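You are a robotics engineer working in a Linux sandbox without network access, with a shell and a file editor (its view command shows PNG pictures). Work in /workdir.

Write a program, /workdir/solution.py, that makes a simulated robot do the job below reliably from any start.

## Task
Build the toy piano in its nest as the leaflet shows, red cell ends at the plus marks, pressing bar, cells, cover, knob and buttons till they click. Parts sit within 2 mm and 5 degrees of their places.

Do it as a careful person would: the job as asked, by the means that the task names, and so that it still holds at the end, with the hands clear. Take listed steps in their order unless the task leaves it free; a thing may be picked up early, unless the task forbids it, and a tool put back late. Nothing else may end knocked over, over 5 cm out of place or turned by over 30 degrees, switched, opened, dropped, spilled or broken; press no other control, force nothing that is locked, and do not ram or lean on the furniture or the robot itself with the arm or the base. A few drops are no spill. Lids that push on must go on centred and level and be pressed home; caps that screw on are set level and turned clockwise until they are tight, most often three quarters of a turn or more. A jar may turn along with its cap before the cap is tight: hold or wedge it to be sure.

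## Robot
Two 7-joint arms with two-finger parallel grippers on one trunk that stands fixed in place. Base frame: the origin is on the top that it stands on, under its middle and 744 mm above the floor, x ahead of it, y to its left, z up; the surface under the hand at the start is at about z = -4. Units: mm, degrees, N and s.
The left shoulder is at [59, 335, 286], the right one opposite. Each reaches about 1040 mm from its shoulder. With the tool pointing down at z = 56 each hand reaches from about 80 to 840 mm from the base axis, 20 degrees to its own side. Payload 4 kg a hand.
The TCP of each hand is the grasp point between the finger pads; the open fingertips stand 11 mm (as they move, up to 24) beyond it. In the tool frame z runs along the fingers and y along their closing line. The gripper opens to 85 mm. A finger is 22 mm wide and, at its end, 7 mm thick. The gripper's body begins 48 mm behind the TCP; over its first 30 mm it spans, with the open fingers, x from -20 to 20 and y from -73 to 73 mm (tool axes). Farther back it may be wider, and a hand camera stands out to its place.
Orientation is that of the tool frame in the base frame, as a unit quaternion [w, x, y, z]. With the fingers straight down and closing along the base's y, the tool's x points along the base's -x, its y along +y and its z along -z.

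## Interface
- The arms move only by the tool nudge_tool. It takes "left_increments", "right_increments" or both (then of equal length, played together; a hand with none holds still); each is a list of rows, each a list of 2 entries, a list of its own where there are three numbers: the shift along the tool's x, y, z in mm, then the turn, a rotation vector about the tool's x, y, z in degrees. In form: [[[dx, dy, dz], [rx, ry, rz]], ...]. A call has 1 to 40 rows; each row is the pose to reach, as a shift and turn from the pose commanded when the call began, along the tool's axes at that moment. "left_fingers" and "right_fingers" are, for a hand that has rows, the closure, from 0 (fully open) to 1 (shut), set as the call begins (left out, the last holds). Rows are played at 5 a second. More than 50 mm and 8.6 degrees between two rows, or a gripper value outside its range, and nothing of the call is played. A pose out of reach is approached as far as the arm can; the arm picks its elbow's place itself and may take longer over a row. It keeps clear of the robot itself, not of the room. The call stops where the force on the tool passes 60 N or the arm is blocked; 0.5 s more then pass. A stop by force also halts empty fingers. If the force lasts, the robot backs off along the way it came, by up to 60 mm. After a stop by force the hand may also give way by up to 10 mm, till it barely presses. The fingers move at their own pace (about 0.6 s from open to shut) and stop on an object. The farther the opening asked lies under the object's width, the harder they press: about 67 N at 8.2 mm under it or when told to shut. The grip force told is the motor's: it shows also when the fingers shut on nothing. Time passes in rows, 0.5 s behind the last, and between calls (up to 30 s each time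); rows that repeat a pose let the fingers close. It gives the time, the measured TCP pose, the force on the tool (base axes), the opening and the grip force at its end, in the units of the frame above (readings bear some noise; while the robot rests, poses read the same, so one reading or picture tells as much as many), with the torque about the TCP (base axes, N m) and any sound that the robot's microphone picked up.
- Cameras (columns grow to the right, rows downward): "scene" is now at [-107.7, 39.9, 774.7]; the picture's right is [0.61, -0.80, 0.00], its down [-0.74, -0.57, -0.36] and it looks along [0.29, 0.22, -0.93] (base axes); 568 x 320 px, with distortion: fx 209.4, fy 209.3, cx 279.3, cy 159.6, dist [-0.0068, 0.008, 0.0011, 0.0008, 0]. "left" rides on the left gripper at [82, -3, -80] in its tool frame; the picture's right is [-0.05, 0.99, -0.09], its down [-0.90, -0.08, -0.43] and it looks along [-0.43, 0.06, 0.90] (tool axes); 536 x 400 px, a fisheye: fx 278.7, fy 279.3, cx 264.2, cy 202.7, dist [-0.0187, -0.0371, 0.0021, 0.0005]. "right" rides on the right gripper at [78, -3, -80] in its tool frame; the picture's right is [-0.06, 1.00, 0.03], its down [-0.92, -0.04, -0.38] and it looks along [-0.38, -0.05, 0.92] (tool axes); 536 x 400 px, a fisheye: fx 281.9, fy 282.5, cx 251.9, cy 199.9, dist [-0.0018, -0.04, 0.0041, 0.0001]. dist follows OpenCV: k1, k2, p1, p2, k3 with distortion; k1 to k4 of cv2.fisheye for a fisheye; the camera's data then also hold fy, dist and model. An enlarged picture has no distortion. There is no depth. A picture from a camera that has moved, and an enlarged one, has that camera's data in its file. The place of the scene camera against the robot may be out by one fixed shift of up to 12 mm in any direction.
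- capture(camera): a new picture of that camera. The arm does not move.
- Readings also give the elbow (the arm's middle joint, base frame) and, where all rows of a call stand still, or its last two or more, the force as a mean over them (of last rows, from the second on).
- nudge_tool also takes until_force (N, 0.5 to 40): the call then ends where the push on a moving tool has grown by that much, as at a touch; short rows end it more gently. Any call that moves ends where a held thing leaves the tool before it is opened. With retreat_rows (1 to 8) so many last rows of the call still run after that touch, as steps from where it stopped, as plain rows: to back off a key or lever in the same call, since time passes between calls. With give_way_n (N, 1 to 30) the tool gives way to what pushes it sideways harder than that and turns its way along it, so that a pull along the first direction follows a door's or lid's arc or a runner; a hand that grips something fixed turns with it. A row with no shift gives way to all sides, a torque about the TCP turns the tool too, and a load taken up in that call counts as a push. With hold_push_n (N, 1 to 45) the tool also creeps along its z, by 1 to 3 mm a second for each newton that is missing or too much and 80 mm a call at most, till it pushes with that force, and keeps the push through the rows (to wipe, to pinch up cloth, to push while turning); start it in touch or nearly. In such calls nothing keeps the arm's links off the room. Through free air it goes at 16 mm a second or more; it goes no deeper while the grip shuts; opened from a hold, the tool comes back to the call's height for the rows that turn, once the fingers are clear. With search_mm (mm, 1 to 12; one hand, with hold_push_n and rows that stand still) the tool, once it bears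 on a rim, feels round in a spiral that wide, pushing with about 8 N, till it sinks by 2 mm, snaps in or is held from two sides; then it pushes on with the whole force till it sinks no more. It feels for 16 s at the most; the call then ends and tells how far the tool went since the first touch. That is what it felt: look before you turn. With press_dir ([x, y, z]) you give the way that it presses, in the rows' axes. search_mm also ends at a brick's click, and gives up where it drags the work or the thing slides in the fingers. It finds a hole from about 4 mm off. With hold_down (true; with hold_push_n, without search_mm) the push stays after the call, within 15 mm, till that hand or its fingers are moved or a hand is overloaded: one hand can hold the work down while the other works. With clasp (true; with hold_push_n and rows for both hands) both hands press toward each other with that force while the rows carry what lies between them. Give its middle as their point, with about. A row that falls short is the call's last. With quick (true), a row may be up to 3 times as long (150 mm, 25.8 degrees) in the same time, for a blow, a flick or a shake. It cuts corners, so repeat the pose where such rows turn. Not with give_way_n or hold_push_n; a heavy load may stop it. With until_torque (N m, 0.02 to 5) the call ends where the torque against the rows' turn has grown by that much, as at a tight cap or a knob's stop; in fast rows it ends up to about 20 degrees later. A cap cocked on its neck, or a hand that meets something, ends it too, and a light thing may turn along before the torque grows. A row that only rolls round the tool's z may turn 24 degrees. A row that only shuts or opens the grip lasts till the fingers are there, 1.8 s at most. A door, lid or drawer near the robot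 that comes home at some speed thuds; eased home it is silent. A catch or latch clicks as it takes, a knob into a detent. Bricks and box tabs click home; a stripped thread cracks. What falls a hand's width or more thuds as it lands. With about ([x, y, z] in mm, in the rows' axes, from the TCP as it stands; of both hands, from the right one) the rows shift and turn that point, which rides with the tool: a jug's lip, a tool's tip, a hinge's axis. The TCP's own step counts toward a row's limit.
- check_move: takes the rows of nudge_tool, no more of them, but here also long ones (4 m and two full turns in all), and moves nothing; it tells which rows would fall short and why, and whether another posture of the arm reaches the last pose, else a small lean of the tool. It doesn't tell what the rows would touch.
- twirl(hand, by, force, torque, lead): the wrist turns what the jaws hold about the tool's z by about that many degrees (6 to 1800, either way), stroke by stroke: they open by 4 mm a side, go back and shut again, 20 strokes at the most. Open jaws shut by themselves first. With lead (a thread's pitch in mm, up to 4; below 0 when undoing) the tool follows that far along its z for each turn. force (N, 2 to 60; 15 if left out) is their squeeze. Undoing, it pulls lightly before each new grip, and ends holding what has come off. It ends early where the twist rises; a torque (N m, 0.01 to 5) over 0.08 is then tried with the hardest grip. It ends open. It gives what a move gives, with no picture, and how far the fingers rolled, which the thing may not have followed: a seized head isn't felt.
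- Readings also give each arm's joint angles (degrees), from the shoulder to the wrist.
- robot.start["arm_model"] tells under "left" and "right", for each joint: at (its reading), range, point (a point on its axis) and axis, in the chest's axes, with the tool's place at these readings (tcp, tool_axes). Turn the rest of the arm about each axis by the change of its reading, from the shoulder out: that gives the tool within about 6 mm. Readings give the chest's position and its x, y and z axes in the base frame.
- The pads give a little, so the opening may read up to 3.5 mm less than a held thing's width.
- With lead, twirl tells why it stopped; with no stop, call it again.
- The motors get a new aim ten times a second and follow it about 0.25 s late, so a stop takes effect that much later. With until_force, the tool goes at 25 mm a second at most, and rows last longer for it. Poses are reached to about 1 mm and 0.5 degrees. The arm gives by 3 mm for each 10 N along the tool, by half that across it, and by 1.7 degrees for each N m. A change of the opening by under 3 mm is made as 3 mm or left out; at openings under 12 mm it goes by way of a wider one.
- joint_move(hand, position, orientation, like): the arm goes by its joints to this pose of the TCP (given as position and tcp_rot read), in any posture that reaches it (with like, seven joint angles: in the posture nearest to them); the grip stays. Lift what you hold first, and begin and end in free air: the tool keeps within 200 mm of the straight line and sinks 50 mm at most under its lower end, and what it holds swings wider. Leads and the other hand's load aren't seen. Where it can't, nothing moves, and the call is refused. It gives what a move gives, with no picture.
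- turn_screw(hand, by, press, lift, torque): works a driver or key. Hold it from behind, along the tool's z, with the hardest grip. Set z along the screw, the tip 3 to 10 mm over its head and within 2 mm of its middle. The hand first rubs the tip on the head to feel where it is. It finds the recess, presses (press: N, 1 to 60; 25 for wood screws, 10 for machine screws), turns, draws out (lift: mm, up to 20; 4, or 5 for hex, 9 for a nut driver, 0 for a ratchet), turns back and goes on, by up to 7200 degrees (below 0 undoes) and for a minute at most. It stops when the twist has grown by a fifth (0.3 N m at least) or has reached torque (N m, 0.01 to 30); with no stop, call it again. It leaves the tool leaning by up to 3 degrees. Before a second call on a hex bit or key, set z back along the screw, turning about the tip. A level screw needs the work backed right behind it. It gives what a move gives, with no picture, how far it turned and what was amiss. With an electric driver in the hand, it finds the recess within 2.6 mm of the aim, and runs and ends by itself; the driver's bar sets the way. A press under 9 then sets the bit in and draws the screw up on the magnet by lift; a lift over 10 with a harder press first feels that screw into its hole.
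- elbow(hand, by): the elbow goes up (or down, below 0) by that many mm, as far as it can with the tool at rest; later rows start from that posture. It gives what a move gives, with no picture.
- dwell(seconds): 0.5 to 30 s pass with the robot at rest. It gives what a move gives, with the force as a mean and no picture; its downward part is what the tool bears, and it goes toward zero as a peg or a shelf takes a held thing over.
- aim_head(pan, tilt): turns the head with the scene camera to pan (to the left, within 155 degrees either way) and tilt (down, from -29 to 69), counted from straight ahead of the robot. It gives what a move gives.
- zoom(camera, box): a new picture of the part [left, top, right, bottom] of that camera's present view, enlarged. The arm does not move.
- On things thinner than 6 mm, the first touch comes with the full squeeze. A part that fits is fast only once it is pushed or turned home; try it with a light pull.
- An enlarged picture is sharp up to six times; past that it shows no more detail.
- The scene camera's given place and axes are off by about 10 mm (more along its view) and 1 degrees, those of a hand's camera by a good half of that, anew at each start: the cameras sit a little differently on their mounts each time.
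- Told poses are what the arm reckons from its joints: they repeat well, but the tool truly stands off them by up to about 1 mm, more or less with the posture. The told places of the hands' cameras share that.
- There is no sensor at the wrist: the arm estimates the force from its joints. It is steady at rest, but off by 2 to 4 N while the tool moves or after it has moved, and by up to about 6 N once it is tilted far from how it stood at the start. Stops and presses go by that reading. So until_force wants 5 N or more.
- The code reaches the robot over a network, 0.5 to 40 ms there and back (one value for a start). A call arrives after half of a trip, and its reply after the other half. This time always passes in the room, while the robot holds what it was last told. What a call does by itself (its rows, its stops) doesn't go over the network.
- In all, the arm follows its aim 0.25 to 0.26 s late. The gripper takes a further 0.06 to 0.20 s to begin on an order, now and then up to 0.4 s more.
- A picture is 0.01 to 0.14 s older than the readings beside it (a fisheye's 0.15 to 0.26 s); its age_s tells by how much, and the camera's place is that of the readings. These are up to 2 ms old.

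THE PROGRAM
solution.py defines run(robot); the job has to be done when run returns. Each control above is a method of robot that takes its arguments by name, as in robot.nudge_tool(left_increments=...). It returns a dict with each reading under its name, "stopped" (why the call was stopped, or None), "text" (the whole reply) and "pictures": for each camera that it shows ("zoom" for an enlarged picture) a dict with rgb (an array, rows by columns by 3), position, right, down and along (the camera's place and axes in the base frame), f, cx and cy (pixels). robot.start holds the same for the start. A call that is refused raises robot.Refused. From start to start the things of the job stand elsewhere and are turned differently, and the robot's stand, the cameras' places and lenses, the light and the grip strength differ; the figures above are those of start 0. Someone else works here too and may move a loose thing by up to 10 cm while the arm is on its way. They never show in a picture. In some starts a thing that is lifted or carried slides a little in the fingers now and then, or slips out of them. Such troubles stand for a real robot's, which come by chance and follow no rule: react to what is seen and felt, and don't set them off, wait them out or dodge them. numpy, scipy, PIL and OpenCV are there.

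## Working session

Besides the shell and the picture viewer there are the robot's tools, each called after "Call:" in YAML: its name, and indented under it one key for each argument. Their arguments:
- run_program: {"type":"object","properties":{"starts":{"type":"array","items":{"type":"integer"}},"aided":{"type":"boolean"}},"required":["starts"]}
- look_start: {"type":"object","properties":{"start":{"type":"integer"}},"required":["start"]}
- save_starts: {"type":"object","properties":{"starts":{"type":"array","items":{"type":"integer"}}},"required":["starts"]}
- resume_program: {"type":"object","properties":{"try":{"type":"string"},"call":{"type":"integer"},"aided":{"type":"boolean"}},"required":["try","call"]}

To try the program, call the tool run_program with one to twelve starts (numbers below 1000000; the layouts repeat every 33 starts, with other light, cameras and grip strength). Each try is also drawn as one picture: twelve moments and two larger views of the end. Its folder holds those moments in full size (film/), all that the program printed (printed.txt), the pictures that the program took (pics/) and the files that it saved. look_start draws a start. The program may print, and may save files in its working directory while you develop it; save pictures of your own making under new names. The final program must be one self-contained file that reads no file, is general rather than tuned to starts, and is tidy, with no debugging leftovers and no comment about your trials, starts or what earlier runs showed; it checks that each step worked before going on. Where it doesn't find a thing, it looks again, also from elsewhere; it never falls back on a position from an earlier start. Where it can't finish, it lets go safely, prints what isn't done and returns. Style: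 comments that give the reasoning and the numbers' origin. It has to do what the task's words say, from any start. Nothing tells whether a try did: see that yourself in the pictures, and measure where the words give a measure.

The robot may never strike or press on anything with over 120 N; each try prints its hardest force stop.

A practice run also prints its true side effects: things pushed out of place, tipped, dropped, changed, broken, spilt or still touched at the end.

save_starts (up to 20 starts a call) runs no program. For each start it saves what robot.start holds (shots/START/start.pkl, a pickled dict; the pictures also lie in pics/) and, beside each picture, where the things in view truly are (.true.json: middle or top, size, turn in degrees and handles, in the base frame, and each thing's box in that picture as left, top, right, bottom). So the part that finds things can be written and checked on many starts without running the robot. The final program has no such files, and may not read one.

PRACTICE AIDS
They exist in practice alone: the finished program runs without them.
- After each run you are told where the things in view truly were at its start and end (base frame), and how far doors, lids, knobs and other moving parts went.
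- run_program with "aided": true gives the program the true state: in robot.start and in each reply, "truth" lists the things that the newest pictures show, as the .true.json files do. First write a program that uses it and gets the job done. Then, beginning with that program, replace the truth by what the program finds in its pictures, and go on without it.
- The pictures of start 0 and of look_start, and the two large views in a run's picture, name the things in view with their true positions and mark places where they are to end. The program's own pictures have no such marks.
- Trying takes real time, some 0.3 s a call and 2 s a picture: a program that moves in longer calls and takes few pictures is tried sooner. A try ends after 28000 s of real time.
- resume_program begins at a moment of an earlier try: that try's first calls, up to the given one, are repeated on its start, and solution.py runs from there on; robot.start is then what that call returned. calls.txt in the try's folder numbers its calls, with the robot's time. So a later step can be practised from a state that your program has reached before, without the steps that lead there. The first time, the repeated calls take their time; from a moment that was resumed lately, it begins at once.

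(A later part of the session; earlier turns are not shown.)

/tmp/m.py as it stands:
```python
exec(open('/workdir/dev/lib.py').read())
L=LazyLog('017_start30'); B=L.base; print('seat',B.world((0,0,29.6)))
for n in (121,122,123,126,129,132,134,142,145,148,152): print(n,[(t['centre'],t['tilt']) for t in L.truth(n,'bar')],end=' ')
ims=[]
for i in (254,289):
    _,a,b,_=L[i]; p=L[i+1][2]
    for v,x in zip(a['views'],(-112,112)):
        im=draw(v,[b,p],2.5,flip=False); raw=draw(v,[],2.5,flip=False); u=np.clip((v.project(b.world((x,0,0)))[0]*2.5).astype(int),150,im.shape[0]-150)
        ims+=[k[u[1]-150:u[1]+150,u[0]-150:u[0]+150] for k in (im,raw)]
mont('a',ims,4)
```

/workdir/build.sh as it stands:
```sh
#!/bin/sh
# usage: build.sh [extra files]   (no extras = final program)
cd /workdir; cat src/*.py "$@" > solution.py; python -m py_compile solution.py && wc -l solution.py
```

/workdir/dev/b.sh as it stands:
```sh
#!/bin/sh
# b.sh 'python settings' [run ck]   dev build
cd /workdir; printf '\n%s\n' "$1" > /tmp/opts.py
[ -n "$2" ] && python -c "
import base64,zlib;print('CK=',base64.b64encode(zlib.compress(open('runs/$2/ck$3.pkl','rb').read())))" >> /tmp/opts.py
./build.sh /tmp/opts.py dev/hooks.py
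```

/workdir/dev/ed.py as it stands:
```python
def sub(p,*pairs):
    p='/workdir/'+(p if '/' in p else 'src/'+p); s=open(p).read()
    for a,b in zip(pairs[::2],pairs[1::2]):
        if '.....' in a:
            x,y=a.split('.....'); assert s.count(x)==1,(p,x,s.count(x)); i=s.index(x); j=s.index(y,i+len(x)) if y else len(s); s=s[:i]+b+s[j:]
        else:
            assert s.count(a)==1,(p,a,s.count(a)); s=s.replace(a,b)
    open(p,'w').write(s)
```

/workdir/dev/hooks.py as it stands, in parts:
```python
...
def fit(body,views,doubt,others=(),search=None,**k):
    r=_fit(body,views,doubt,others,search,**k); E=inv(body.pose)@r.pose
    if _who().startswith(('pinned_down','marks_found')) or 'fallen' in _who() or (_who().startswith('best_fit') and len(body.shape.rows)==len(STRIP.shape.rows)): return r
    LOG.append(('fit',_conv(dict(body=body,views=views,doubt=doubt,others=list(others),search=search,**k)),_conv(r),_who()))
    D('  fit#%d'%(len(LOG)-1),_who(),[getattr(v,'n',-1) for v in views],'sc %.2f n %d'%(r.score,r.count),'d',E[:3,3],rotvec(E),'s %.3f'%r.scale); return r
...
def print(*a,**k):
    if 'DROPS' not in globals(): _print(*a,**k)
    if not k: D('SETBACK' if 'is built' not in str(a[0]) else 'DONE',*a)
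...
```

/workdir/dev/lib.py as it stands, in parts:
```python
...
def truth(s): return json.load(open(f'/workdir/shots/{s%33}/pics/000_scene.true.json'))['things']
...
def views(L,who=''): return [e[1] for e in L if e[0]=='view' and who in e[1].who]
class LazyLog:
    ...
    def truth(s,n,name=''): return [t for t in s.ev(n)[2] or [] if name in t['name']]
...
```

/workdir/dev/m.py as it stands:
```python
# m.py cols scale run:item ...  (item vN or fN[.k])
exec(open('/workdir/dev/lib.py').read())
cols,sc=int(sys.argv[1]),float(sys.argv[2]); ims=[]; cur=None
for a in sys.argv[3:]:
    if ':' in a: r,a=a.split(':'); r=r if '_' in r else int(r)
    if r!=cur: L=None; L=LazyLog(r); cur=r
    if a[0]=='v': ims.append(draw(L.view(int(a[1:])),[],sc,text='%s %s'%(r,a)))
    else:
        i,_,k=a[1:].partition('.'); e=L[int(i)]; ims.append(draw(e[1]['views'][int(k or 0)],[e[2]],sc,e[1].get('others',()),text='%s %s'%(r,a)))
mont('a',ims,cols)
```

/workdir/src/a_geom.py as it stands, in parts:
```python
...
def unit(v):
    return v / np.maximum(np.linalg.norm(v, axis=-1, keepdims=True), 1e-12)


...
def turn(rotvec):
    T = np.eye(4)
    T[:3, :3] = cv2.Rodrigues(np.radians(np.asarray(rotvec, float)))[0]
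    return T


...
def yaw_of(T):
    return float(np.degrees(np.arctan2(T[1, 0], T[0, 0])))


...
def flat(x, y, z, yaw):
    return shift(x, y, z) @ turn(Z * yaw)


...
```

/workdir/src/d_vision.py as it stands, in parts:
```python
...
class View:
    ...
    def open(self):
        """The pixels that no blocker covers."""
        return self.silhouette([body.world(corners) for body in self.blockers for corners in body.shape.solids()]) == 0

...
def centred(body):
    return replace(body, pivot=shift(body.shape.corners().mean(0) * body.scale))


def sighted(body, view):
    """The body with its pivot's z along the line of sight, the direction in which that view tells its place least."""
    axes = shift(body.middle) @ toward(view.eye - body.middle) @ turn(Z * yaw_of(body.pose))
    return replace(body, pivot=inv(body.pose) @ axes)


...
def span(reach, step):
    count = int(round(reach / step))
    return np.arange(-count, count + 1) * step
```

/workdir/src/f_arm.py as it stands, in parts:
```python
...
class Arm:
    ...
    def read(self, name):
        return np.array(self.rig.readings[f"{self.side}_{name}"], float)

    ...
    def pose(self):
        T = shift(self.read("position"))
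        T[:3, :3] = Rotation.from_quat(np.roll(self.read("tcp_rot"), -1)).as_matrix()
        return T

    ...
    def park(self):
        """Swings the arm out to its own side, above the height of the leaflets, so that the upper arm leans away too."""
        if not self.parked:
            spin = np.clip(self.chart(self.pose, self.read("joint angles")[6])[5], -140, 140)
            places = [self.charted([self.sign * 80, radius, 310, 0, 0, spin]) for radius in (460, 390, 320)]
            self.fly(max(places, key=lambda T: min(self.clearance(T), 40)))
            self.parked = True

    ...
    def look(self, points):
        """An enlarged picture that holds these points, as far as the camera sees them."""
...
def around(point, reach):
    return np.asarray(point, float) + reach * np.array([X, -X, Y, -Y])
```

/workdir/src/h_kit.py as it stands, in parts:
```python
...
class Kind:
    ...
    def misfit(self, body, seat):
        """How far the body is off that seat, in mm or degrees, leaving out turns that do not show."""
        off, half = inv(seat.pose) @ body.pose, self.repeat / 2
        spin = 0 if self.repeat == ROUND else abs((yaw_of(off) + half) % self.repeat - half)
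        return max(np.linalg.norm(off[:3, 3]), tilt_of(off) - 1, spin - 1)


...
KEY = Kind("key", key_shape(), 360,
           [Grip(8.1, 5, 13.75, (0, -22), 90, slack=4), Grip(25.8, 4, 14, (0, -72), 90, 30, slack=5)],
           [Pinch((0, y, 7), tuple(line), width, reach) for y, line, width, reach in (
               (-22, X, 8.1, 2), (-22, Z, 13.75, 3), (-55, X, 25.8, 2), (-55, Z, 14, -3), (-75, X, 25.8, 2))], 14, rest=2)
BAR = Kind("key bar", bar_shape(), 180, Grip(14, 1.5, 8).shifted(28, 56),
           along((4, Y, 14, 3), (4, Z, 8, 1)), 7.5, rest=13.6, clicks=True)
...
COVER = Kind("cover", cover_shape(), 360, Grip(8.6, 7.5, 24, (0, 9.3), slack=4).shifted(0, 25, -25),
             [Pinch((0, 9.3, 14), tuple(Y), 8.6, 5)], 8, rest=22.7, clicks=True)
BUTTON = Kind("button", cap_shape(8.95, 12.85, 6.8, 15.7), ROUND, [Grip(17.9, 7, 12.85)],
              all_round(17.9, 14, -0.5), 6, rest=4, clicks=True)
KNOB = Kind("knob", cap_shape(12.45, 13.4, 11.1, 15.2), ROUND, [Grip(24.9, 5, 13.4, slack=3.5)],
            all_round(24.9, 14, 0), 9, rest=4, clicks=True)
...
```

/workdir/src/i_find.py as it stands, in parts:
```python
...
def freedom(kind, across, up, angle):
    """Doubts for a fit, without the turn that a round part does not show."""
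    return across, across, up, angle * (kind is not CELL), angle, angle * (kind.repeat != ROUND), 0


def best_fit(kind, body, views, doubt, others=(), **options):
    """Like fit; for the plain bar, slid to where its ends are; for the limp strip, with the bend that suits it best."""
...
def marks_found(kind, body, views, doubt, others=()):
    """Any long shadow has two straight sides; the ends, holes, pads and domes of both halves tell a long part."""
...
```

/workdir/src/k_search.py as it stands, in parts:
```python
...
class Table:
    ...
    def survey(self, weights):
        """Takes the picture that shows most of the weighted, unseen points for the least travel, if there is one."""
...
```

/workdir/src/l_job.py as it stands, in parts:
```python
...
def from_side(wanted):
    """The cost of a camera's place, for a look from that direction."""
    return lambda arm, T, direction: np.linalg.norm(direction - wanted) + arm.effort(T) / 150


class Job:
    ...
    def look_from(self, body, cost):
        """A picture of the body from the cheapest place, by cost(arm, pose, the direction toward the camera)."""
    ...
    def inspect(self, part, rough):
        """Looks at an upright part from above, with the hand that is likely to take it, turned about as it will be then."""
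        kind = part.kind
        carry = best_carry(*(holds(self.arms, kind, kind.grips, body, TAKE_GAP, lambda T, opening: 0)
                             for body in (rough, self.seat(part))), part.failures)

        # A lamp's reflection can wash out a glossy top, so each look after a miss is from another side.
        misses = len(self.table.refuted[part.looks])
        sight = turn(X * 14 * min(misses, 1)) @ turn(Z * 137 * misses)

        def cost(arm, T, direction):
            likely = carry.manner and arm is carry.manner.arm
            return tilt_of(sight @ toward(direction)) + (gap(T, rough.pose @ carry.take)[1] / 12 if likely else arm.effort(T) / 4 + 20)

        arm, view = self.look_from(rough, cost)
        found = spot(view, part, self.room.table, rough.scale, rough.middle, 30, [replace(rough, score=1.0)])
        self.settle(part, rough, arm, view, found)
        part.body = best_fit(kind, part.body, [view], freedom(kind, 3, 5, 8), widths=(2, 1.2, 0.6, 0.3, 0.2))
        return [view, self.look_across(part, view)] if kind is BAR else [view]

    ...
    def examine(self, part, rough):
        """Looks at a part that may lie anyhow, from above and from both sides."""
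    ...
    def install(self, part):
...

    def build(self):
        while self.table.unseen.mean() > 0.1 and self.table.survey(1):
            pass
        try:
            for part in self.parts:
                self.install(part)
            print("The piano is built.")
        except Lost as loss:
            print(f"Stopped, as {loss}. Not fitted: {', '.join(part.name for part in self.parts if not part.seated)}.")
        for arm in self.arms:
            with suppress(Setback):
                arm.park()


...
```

```bash
cd /workdir && python3 dev/m.py 3 0.8 046_start238:v125 f365 f367.1 046_start234:v122 f343 f345.1; cat src/i_find.py | sed -n 1,140p
```

```text
# ---------------------------------------------------------------------------
# Spotting the parts in a picture of the table.
# ---------------------------------------------------------------------------
def colouring(kind, hue):
    """The kind's colours (a hue, "dark", "grey" or "light"), each with the solids that have it."""
    solids = kind.shape.solids()
    if kind is CELL:
        red, black = Shape(), Shape()
        red.drum((7.9, 0, 0), 7.13, 16.1, axis=0)
        black.drum((-25.2, 0, 0), 7.13, 33.1, axis=0)
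        return [(HUES["red"], red.solids()), ("dark", black.solids())]
    if kind is SPEAKER:
        # Its glossy top shows anything from black to light grey.
        return [("grey", solids)]
    return [({BOARD: 152, STRIP: "dark", BAR: "dark", COVER: "light"}.get(kind, hue), solids)]


def outlines(view, kind, hue, table, scale, middle, reach):
    """Places within reach of the middle where that kind's silhouette fits the colours of the view."""
    level = table + kind.rest
    size = np.ptp(kind.shape.corners(), axis=0)
    if kind is SPEAKER:
        rings = Plan(view, level + size[2], middle, reach + size[0], 1).rings(size[0] / 2 * scale, 6)
        return [Body(kind.shape, shift(*place, level), scale, score ** 2) for place, score in rings]
    plan = Plan(view, level + 4, middle, reach + size.max() / 2, 2 if size.max() > 80 else 1.2)
    colours = colouring(kind, hue)
    extent = np.array(plan.valid.shape[::-1]) * plan.cell
    regions = [(plan.origin + extent / 2, extent.max() / 2, 8)]
    if not isinstance(colours[0][0], str):
        # Only around patches of its colour, unless one is so large (the base, the nest) that it may be joined to that.
        patches = (plan.lay(view.tint(colours[0][0])) > 0.5) & plan.valid
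        _, _, stats, middles = cv2.connectedComponentsWithStats(patches.astype(np.uint8))
        share = stats[1:, cv2.CC_STAT_AREA] * plan.cell ** 2 / (size[0] * size[1])
        regions = [(*regions[0][:2], 3)] * int(kind is KEY and any(share > 1.5)) + [
            (plan.origin + place * plan.cell, min(0.7 * size.max(), 75), 1) for place in middles[1:][(share > 0.15) & (share < 3)]]
    if not regions:
        return []
    layers = [(plan.sources(view.darkness() * (1 if colour == "dark" else -1), 0.06) if isinstance(colour, str)
               else plan.sources(view.tint(colour), 0.08), solids) for colour, solids in colours]
    # From one turn to the next, the far end moves by about 4 mm.
    yaws = [0] if kind.repeat == ROUND else np.arange(0, 180 if kind is COVER else kind.repeat, 500 / size.max())
    found = [body for place, leeway, count in regions
             for body in match_outline(plan, layers, Body(kind.shape, shift(*place, level), scale), leeway, yaws, count)]
    return found + [replace(body, pose=body.pose @ flat(0, 2, 0, 180)) for body in found if kind is COVER]


def purity(view, kind, hue, body):
    """From 0 to 1, how far the body's silhouette has the kind's colours and a band around it has not."""
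    px = view.f / view.project(body.middle)[1]
    result = 1.0
    for colour, solids in colouring(kind, hue):
        mask = view.silhouette([body.world(corners) for corners in solids])
        depth, distance = (cv2.distanceTransform(m, cv2.DIST_L2, 3) / px for m in (mask, 1 - mask))
        inside, band = (depth > 2) & view.open, (distance > 2.5) & (distance < 5) & view.open
        if inside.sum() < 8 or band.sum() < 8:
            return 0.0
        if colour == "grey":
            result *= np.mean(view.chroma()[inside] < 0.5)
        elif isinstance(colour, str):
            shade = view.darkness() * (1 if colour == "dark" else -1)
            coloured = view.chroma() > 0.5
            unlike = (shade < np.percentile(shade[inside], 30) - 0.1) | coloured
            # Rubber or a glossy cell may be of much the same grey as the table.
            result *= max(unlike[band].mean(), 0.6 * (colour == "dark")) * (1 - coloured[inside].mean())
        else:
            tint = view.tint(colour)
            result *= tint[inside].mean() * max(0.0, 1 - 2 * tint[band].mean())
    return float(result)


def hue_of(view, body, part):
    """The mean hue of those of a key's pixels that have about the part's. Overexposed, orange turns yellow."""
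    if part.kind is KEY:
        weights = view.silhouette([body.world(corners) for corners in body.shape.solids()]) * view.tint(part.hue)
        weights = weights * np.where(view.smooth.max(2) < 245, 1, 0.02)
        return part.hue + np.sum(weights * wrap(view.hsv[..., 0] - part.hue)) / (weights.sum() + 1)
    return None


def freedom(kind, across, up, angle):
    """Doubts for a fit, without the turn that a round part does not show."""
    return across, across, up, angle * (kind is not CELL), angle, angle * (kind.repeat != ROUND), 0


def best_fit(kind, body, views, doubt, others=(), **options):
    """Like fit; for the plain bar, slid to where its ends are; for the limp strip, with the bend that suits it best."""
    if kind is BAR:
        rough = fit(body, views, doubt, others, **options)
        # Its shadow makes it seem rolled by up to 9 degrees where it lies flat.
        roll = (np.degrees(np.arctan2(*rough.pose[2, 1:3])) + 45) % 90 - 45
        if abs(roll) < 10:
            rough, doubt = turned(rough, turn(X * -roll)), np.multiply(doubt, (1, 1, 1, 0, 1, 1, 1))
        # Its sides match anywhere along it, so only its ends and holes count here.
        ends = [fit(Body(body.shape.crosswise(0.05), rough.pose @ shift(X * x), rough.scale), views,
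                    (0.7, 0.3, 0, 0, 0, 0, 0), others, widths=(0.5, 0.3, 0.2)) for x in span(10, 1)]
        best = max(ends, key=lambda end: (end.score - 0.4) * end.count - 0.5 * gap(end.pose, body.pose)[0])
        return fit(replace(rough, pose=best.pose), views, doubt, others, widths=(0.5, 0.3, 0.2))
    if kind is not STRIP:
        return fit(body, views, doubt, others, **options)

    @cache
    def bent(curl):
        return fit(replace(body, shape=strip_shape(curl)), views, doubt, others, **options)

    curl = max(range(-30, 16, 5), key=lambda curl: bent(curl).score)
    return max((bent(curl + more) for more in range(-2, 3)), key=lambda found: found.score)


def second_opinion(kind, body, start, spread, views, doubt, others=()):
    """A poor fit may have caught on the wrong edges; a wider search from the start replaces it if that is clearly better."""
    if body.score > 0.85:
        return body
    other = best_fit(kind, shaken(start, views, spread), views, doubt, others, widths=(0.8, 0.5, 0.3, 0.2))
    return other if other.score > body.score + 0.04 else body


def pinned_down(kind, body, view):
    """The body fitted to one view, from a place good to 3 mm across the line of sight.

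    Its height stays, and its scale takes up the error in that.
    """
    swing = 0 if kind.repeat == ROUND else min(np.degrees(6 / kind.size), 9)
    lean = min(600 / kind.size, 10)
    doubt, widths = (5, 5, 0, lean * (kind is not CELL), lean, swing, 0.03), (1.2, 0.8, 0.5, 0.3, 0.2)
    found = [fit(centred(body), [view], doubt, widths=widths,
                 search=(span(3, 1), span(3, 1), 0, 0, 0, np.unique(swing * span(1, 0.25)), 0))]
    if kind.long:
        slid = fit(replace(found[0], shape=body.shape.crosswise(0.85)), [view], (30, 0, 0, 0, 0, 0, 0.03), widths=(0.8, 0.5),
                   search=(span(35, 0.5), 0, 0, 0, 0, 0, span(0.03, 0.005)))
        found = [fit(centred(rough), [view], doubt, widths=widths[1:])
                 for rough in (replace(slid, shape=body.shape), between_ends(body, view))]
    found = [replace(body, score=body.score * marks_found(kind, body, [view], (0.5, 0.5, 0, 0, 0, 0, 0))) for body in found]
    return max(found, key=lambda body: body.score)


def between_ends(body, view):
    """The long body with each end sought by itself: the shadow beside it can mislead by its whole width."""
    edges, half = visible_edges(body, view), body.shape.rows[:, 0].max()
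    x = edges.points[:, 0] / half
    slopes = np.stack([view.project(body.world(edges.points + axis))[0] - edges.uv for axis in (X, Y)], axis=-1)
```

View /workdir/v/a.png

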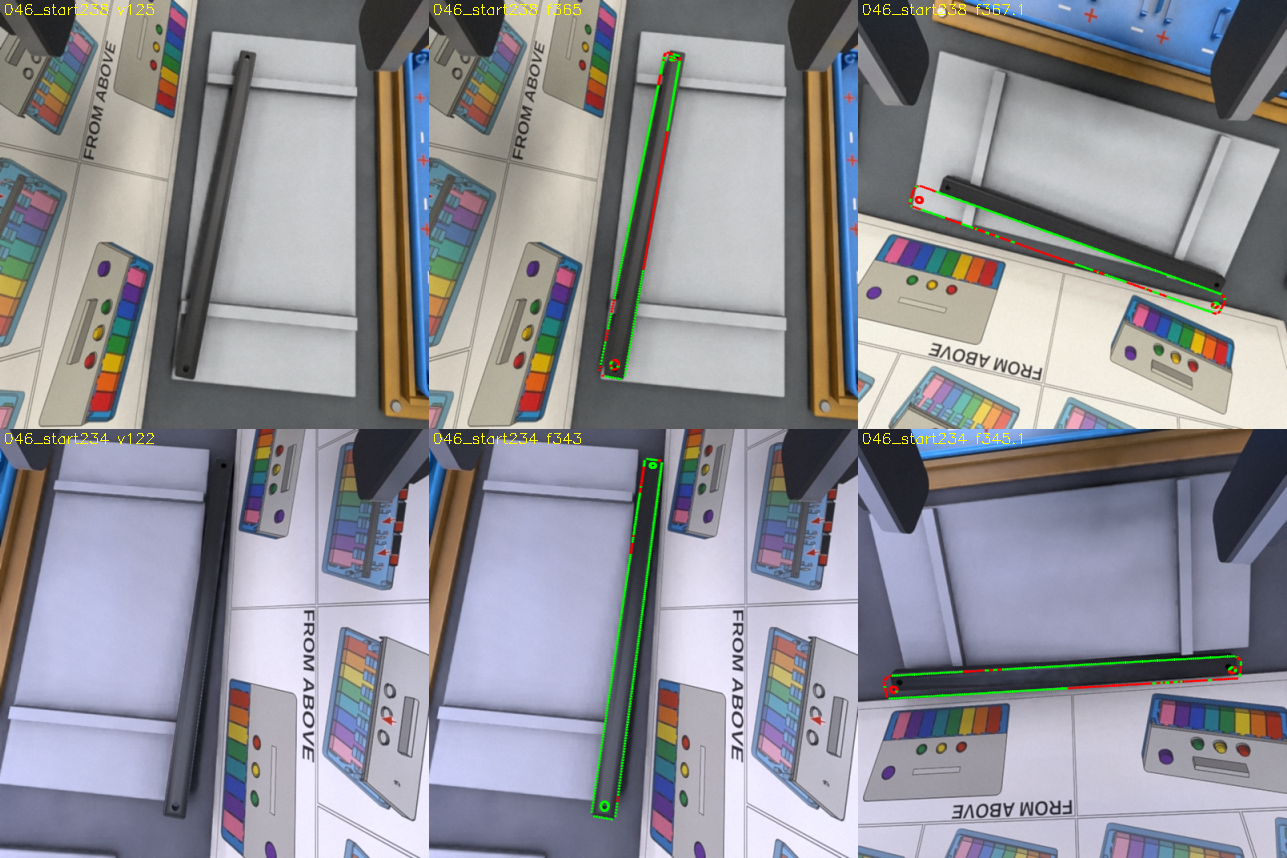

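```bash
cd /workdir && sed -n 140,238p src/i_find.py; grep -n -A12 "def crosswise" src/b_shape.py; grep -l look_across runs/04*/dev.txt | wc -l
```

```text
    slopes = np.stack([view.project(body.world(edges.points + axis))[0] - edges.uv for axis in (X, Y)], axis=-1)
    grid = np.dstack(np.meshgrid(span(36, 0.75), span(21, 0.75)))
    ends = []
    for chosen in (x < -0.85, x > 0.85):
        end = replace(edges, uv=edges.uv[chosen], normal=edges.normal[chosen], mm_per_px=edges.mm_per_px[chosen])
        scores = closeness(end, slopes[chosen] @ grid.reshape(-1, 2).T, 0.8).sum(0).reshape(grid.shape[:2])
        ends.append([grid[row, column] for (column, row), _ in peaks_of(np.float32(scores), 25, 4)])
    pairs = np.array([(a, b) for a, b in itertools.product(*ends)])
    moves = pairs.mean(1).T + x[:, None, None] * (pairs[:, 1] - pairs[:, 0]).T / 2
    scores = (1 + 3 * (np.abs(x) > 0.85)) @ closeness(edges, slopes @ moves, 0.8) * (np.ptp(pairs[..., 0], axis=1) < 0.08 * half)
    a, b = (body.world((side * half + dx, dy, 0)) for side, (dx, dy) in zip((-1, 1), pairs[np.argmax(scores)]))
    return replace(body, pose=flat(*(a + b) / 2, np.degrees(np.arctan2(*(b - a)[1::-1]))), scale=np.linalg.norm(b - a) / 2 / half)


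def marks_found(kind, body, views, doubt, others=()):
    """Any long shadow has two straight sides; the ends, holes, pads and domes of both halves tell a long part."""
    result = 1.0
    if kind.long:
        marks = body.shape.crosswise(0.05)
        for half in (marks.only(marks.rows[:, 0] < 0), marks.only(marks.rows[:, 0] > 0)):
            shown = max(np.mean(view.sees(body.world(half.rows[:, :3]))) for view in views)
            found = fit(replace(body, shape=half), views, doubt, others, widths=(doubt[0], 0.4, 0.2))
            result *= shown * found.score + (1 - shown) * 0.55
    return result


def spot(view, part, table, scale, middle, reach, hints=()):
    """The things in the view that look like that part; true ones score 0.4 or more."""
    found, kind = [], part.kind
    for rough in outlines(view, kind, part.hue, table + 12 * part.astray, scale, middle, reach) + list(hints):
        if rough.score > 0.25 and view.sees(rough.middle[None])[0]:
            body = pinned_down(kind, rough, view)
            if part.astray and body.score < 0.55:
                # A part that has fallen may lie on any face, so its colour and rough outline have to do.
                body = replace(rough, score=0.45 + 0.2 * body.score)
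            likeness = min(rough.score / 0.65, 1) * purity(view, kind, part.hue, body)
            score = body.score * likeness ** (0.5 if kind.long or part.astray else 1)
            if score > 0.2:
                found.append(replace(body, score=score, scale=scale, hue=hue_of(view, body, part)))
    return found


def attitudes(kind):
    """Turns from standing upright to the ways in which a fallen part may lie."""
    if kind.repeat == ROUND:
        return [np.eye(4), DOWN] + [turn(Z * yaw) @ turn(X * tilt) for yaw in range(0, 360, 30) for tilt in (40, 90, 140)]
    # A cell looks the same all round, and the bar the same from below.
    rolls = {CELL: [0], COVER: [0], BAR: range(-60, 120, 30)}.get(kind, range(0, 360, 30))
    return [turn((Y if kind is KEY else X) * roll) for roll in rolls]


def fallen(views, part, guess, piano):
    """The part, lying anyhow within some 40 mm of the guess, from views from several sides."""
    kind = part.kind
    level = guess.pose[2, 3] - kind.rest
    roughs = [(rough.score * (0.1 + purity(view, kind, part.hue, rough)), rough, view) for view in views
              for rough in outlines(view, kind, part.hue, level, guess.scale, guess.middle, 30) if apart(rough, guess) < 70]
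    roughs = sorted(roughs, key=lambda rough: -rough[0])[:4] + [(0, guess, views[0])]
    swing = min(1000 / kind.size, 15)
    spread = np.array([4 + 10 * kind.long, 4, 10, 10, 15 if kind is KEY else swing, swing / 2])

    def sought(body, view, heading, share):
        """The least sure direction is the line of sight."""
        axes = shift(body.middle) @ toward(view.eye - body.middle) @ turn(Z * heading)
        return shaken(replace(body, pivot=inv(body.pose) @ axes, shape=kind.laid), views, spread * share)

    def refined(bodies, refit):
        return [refit(centred(body), views, freedom(kind, 2, 2, 8), [piano]) for body in bodies]

    def on_top(body):
        """A dark gap between two things matches best where the part would be sunk in the table."""
        lowest = body.world(np.vstack(body.shape.solids()))[:, 2].min() - (piano.pose[2, 3] - FLOOR_HEIGHT)
        return np.interp(lowest, (-12, -4), (0.4, 1))

    def merit(body):
        """A wrong face may match as well as the right one, but with fewer edges."""
        colour = np.mean([purity(view, kind, part.hue, body) for view in views])
        return (body.score * on_top(body) - 0.45) * np.sqrt(body.count) * min(colour + 0.05, 0.4)

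    found = [sought(turned(rough, attitude), view, yaw_of(rough.pose), 1)
             for (_, rough, view), attitude in itertools.product(roughs, attitudes(kind))]
    found.sort(key=lambda body: -body.score)
    found = sorted(refined([guess] + found[:35], fit), key=merit, reverse=True)[:6]
    # A pose that suits one view may still be off along that view's line of sight.
    found += refined([sought(body, view, yaw_of(body.pose), 0.5) for body in found[:3] for view in views], fit)
    found = refined(sorted(found, key=merit, reverse=True)[:8], partial(best_fit, kind))
    body, marks = max(((body, marks_found(kind, body, views, (1.5, 1.5, 3, 5, 3, 1, 0), [piano])) for body in found),
                      key=lambda pair: merit(pair[0]) * pair[1])
    if kind is CELL:
        body.pose = body.pose @ turn(X * -np.degrees(np.arctan2(body.pose[2, 1], body.pose[2, 2])))
    if kind is BAR and body.pose[:3, 2] @ guess.pose[:3, 2] < -0.5:
        body = turned(body, DOWN)
    colour = max(purity(view, kind, part.hue, body) for view in views)
    # A pose that is mostly hidden has few edges to miss.
    shown = body.count / sum(len(visible_edges(body, view).index) + 1 for view in views)
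    score = body.score * marks * on_top(body) * min(colour / 0.3, 1) * min(shown / 0.5, 1)
    return replace(body, score=score, hue=hue_of(views[0], body, part))


85:    def crosswise(self, least):
86-        """Only the edges that run across x: they alone tell where a long part begins and ends."""
87-        return self.only(np.abs(self.rows[:, 4]) > least)
88-
89-    def solids(self):
90-        """For each solid, points whose hull it is."""
91-        found = [np.array(list(itertools.product(*zip(lo, hi)))) for lo, hi in self.boxes]
92-        t = np.linspace(0, 2 * np.pi, 16, endpoint=False)[:, None]
93-        for foot, r, length, axis in self.drums:
94-            w, u, v = np.roll(np.eye(3), -axis, axis=0)
95-            ring = foot + r * (u * np.cos(t) + v * np.sin(t))
96-            found.append(np.vstack([ring, ring + w * length]))
97-        return found
15
```

```bash
cd /workdir && python3 - <<'EOF'
exec(open('/workdir/dev/ed.py').read())
sub('i_find.py',"def attitudes(kind):",'''def racked_bar(rough, views, table):
    """The bar, from a view from above and a slanting one. Each of its ends is on its rail, or has come off it onto the table."""
    found, sight = [], rough.middle - views[0].eye
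    for height, pitch in ((BAR.rest, 0), (8, 4), (8, -4), (0, 0)):
        origin = rough.pose[:3, 3] + sight * (table + height - rough.pose[2, 3]) / sight[2]
        body = replace(rough, pose=flat(*origin, yaw_of(rough.pose)) @ turn(Y * pitch))
        body = fit(sighted(body, views[0]), views, (0, 1, 2, 0, 1, 0.5, 0), widths=(0.8, 0.5, 0.3),
                   search=(0, span(3, 0.5), span(4, 0.5), 0, span(1.5, 0.25), span(1, 0.25), 0))
        found.append(best_fit(BAR, centred(body), views, freedom(BAR, 1, 1, 1), widths=(0.5, 0.3, 0.2)))
    return max(found, key=lambda body: body.score * marks_found(BAR, body, views, (0.5, 0.5, 0, 0, 0, 0, 0)))


def attitudes(kind):''')
sub('l_job.py',"""        part.body = best_fit(kind, part.body, [view], freedom(kind, 3, 5, 8), widths=(2, 1.2, 0.6, 0.3, 0.2))
.....    def examine(self""",'''        if kind is BAR:
            return [view, self.look_across(part, view)]
        part.body = best_fit(kind, part.body, [view], freedom(kind, 3, 5, 8), widths=(2, 1.2, 0.6, 0.3, 0.2))
        return [view]

    def look_across(self, part, above):
        """From above, the plain bar hardly shows how high its ends are, and one of them may have come off its rail."""
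        across = turn(Z * yaw_of(part.body.pose))[:3, 1]
        _, view = self.look_from(part.body, from_side(unit(Z - 0.55 * across * np.sign(across @ self.piano.pose[:3, 1]))))
        part.body = racked_bar(part.body, [above, view], self.room.table)
        return view

''')
EOF
cat > dev/t21.py <<'EOF'
exec(open('/workdir/dev/lib.py').read())
import re
for d in sys.argv[1:]:
    r=d.split('/')[-1]; txt=open(d+'/dev.txt').read()
    m=re.search(r'fit#\d+ look_across\S* \[(\d+), (\d+)\]',txt)
    if not m: continue
    a,b=int(m[1]),int(m[2]); L=LazyLog(r)
    i=int(re.search(r'fit#(\d+) \S+inspect \[%d\]'%a,txt)[1]); rough=L[i][1]['body']; B=L.base
    t=L.truth(b,'key bar')
    if not t: continue
    t=t[0]; t0=time.time(); body=racked_bar(rough,[L.view(a),L.view(b)],B.pose[2,3]-10.6)
    print(r,'tilt',t['tilt'],'d',body.middle-t['centre'],'pitch %.1f sc %.2f'%(np.degrees(body.pose[2,0]),body.score),'%.1fs'%(time.time()-t0),flush=True)
EOF
python3 dev/t21.py runs/04[0-6]_*
```

```text
041_start229 tilt 5 d [ 0.3  -1.59  1.84] pitch -4.0 sc 0.73 1.3s
042_start229 tilt 5 d [ 1.   -0.26 -0.26] pitch -4.2 sc 0.75 1.3s
044_start229 tilt 0 d [0.4  0.62 0.29] pitch -0.2 sc 0.72 1.3s
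045_start228 tilt 0 d [ 0.03 -0.37  1.52] pitch -0.1 sc 0.80 1.3s
046_start233 tilt 0 d [-0.61  0.26  1.36] pitch -0.1 sc 0.80 1.3s
046_start234 tilt 4 d [-0.85  0.43 -0.47] pitch -3.8 sc 0.85 1.3s
046_start235 tilt 0 d [-0.21  0.4   1.3 ] pitch -0.1 sc 0.72 1.3s
046_start236 tilt 0 d [-0.52  1.07 -0.71] pitch -0.1 sc 0.87 1.3s
046_start237 tilt 0 d [-0.93  1.59 -1.64] pitch -2.2 sc 0.76 1.3s
046_start238 tilt 0 d [-0.99  0.39 -0.91] pitch -0.1 sc 0.65 1.3s
046_start239 tilt 0 d [ 0.39  0.11 -0.77] pitch -0.2 sc 0.93 1.3s
046_start240 tilt 0 d [-0.46  0.52  0.43] pitch 0.2 sc 0.74 1.3s
046_start245 tilt 5 d [-0.36  0.06 -0.73] pitch 4.0 sc 0.92 1.3s
046_start261 tilt 0 d [-0.19  1.09 -1.06] pitch 0.1 sc 0.83 1.4s
046_start262 tilt 4 d [0.49 0.01 0.11] pitch -4.2 sc 0.86 1.3s
```

```bash
cd /workdir && dev/b.sh '' && python3 -c "
import cv2,glob
im=cv2.imread('runs/046_start233/film.png');print(im.shape)
im=cv2.imread(glob.glob('runs/046_start233/film/11_*')[0]);print(im.shape)"; ls runs/046_start233/pics | tail -4; cat dev/mk.sh
```

```text
2825 solution.py
(1000, 1280, 3)
(400, 640, 3)
718_zoom.json
718_zoom.png
719_zoom.json
719_zoom.png
#!/bin/sh
cd /workdir
(timeout 550 python3 dev/mock.py "$1" "$2" $3 $4 0 2 $5 > /tmp/a0.txt 2>&1 & timeout 550 python3 dev/mock.py "$1" "$2" $3 $4 1 2 $5 > /tmp/a1.txt 2>&1; wait); cat /tmp/a0.txt /tmp/a1.txt | cut -c1-200 | tail -${N:-30}
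```

View /workdir/runs/046_start233/film.png

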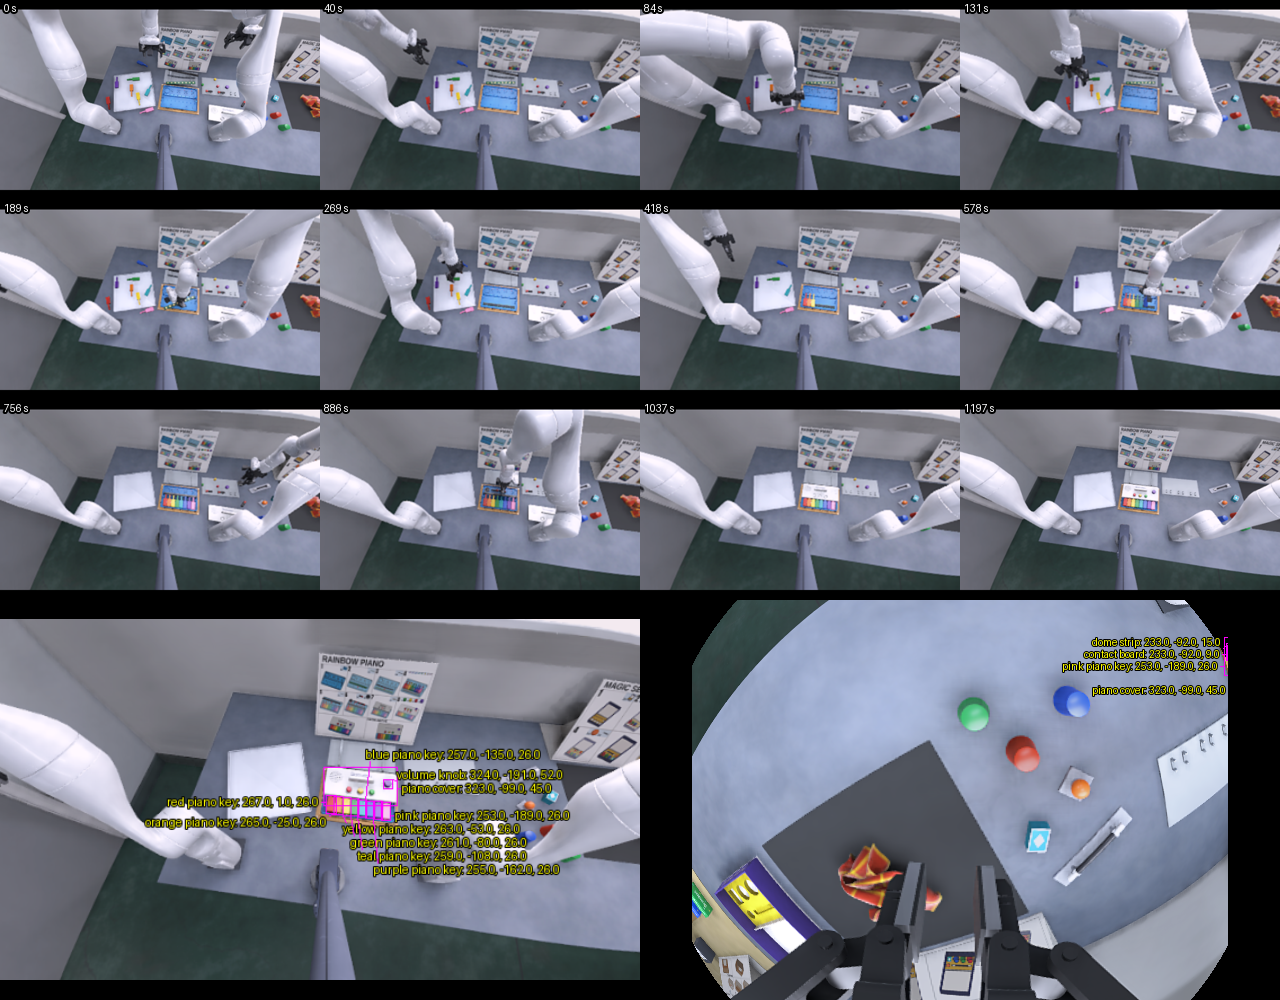

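```bash
cd /workdir && python3 - <<'EOF'
exec(open('/workdir/dev/ed.py').read())
sub('l_job.py',"""    def build(self):
.....        for arm in self.arms:
            with suppress(Setback):
                arm.park()""",'''    def misplaced(self):
        """Of the parts that still show, the names of those that a last look does not find on their seats."""
        arm, view = self.look_from(self.piano, from_side(Z))
        piano = fit(self.piano, [view], (2, 2, 0.5, 0, 0, 0.5, 0), search=(span(3, 0.5), span(3, 0.5), 0, 0, 0, 0, 0))
        seats = {part: self.seat(part, piano) for part in self.parts if part.kind in (KEY, COVER, KNOB, BUTTON)}
        for part, seat in seats.items():
            others = [other for other in seats.values() if other is not seat]
            body = fit(centred(seat), [arm.look(around(seat.middle, seat.size / 2))], freedom(part.kind, 1, 0, 1), others)
            if body.score < 0.5 or part.kind.misfit(body, seat) > 2:
                yield part.name

    def build(self):
        while self.table.unseen.mean() > 0.1 and self.table.survey(1):
            pass
        try:
            for part in self.parts:
                self.install(part)
            doubtful = ", ".join(self.misplaced())
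            print(f"All parts are fitted, but these do not look right: {doubtful}." if doubtful else "The piano is built.")
        except Setback as setback:
            print(f"All parts are fitted, but there was no last look: {setback}.")
        except Lost as loss:
            print(f"Stopped, as {loss}. Not fitted: {', '.join(part.name for part in self.parts if not part.seated)}.")
''')
EOF
tail -42 src/l_job.py | head -30; dev/b.sh ''; rm -rf runs/0[0-2]*/pics runs/0[0-2]*/ck*.pkl; du -sh runs
```

```text
                self.piano = replace(self.piano, shape=shape)
                self.room.tallest = max(self.room.tallest, self.piano.world(shape.corners())[:, 2].max() - self.room.table)
                return
        raise Lost(f"the {part.name} could not be fitted")

    def misplaced(self):
        """Of the parts that still show, the names of those that a last look does not find on their seats."""
        arm, view = self.look_from(self.piano, from_side(Z))
        piano = fit(self.piano, [view], (2, 2, 0.5, 0, 0, 0.5, 0), search=(span(3, 0.5), span(3, 0.5), 0, 0, 0, 0, 0))
        seats = {part: self.seat(part, piano) for part in self.parts if part.kind in (KEY, COVER, KNOB, BUTTON)}
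        for part, seat in seats.items():
            others = [other for other in seats.values() if other is not seat]
            body = fit(centred(seat), [arm.look(around(seat.middle, seat.size / 2))], freedom(part.kind, 1, 0, 1), others)
            if body.score < 0.5 or part.kind.misfit(body, seat) > 2:
                yield part.name

    def build(self):
        while self.table.unseen.mean() > 0.1 and self.table.survey(1):
            pass
        try:
            for part in self.parts:
                self.install(part)
            doubtful = ", ".join(self.misplaced())
            print(f"All parts are fitted, but these do not look right: {doubtful}." if doubtful else "The piano is built.")
        except Setback as setback:
            print(f"All parts are fitted, but there was no last look: {setback}.")
        except Lost as loss:
            print(f"Stopped, as {loss}. Not fitted: {', '.join(part.name for part in self.parts if not part.seated)}.")
        for arm in self.arms:
            with suppress(Setback):
2839 solution.py
21G	runs
```

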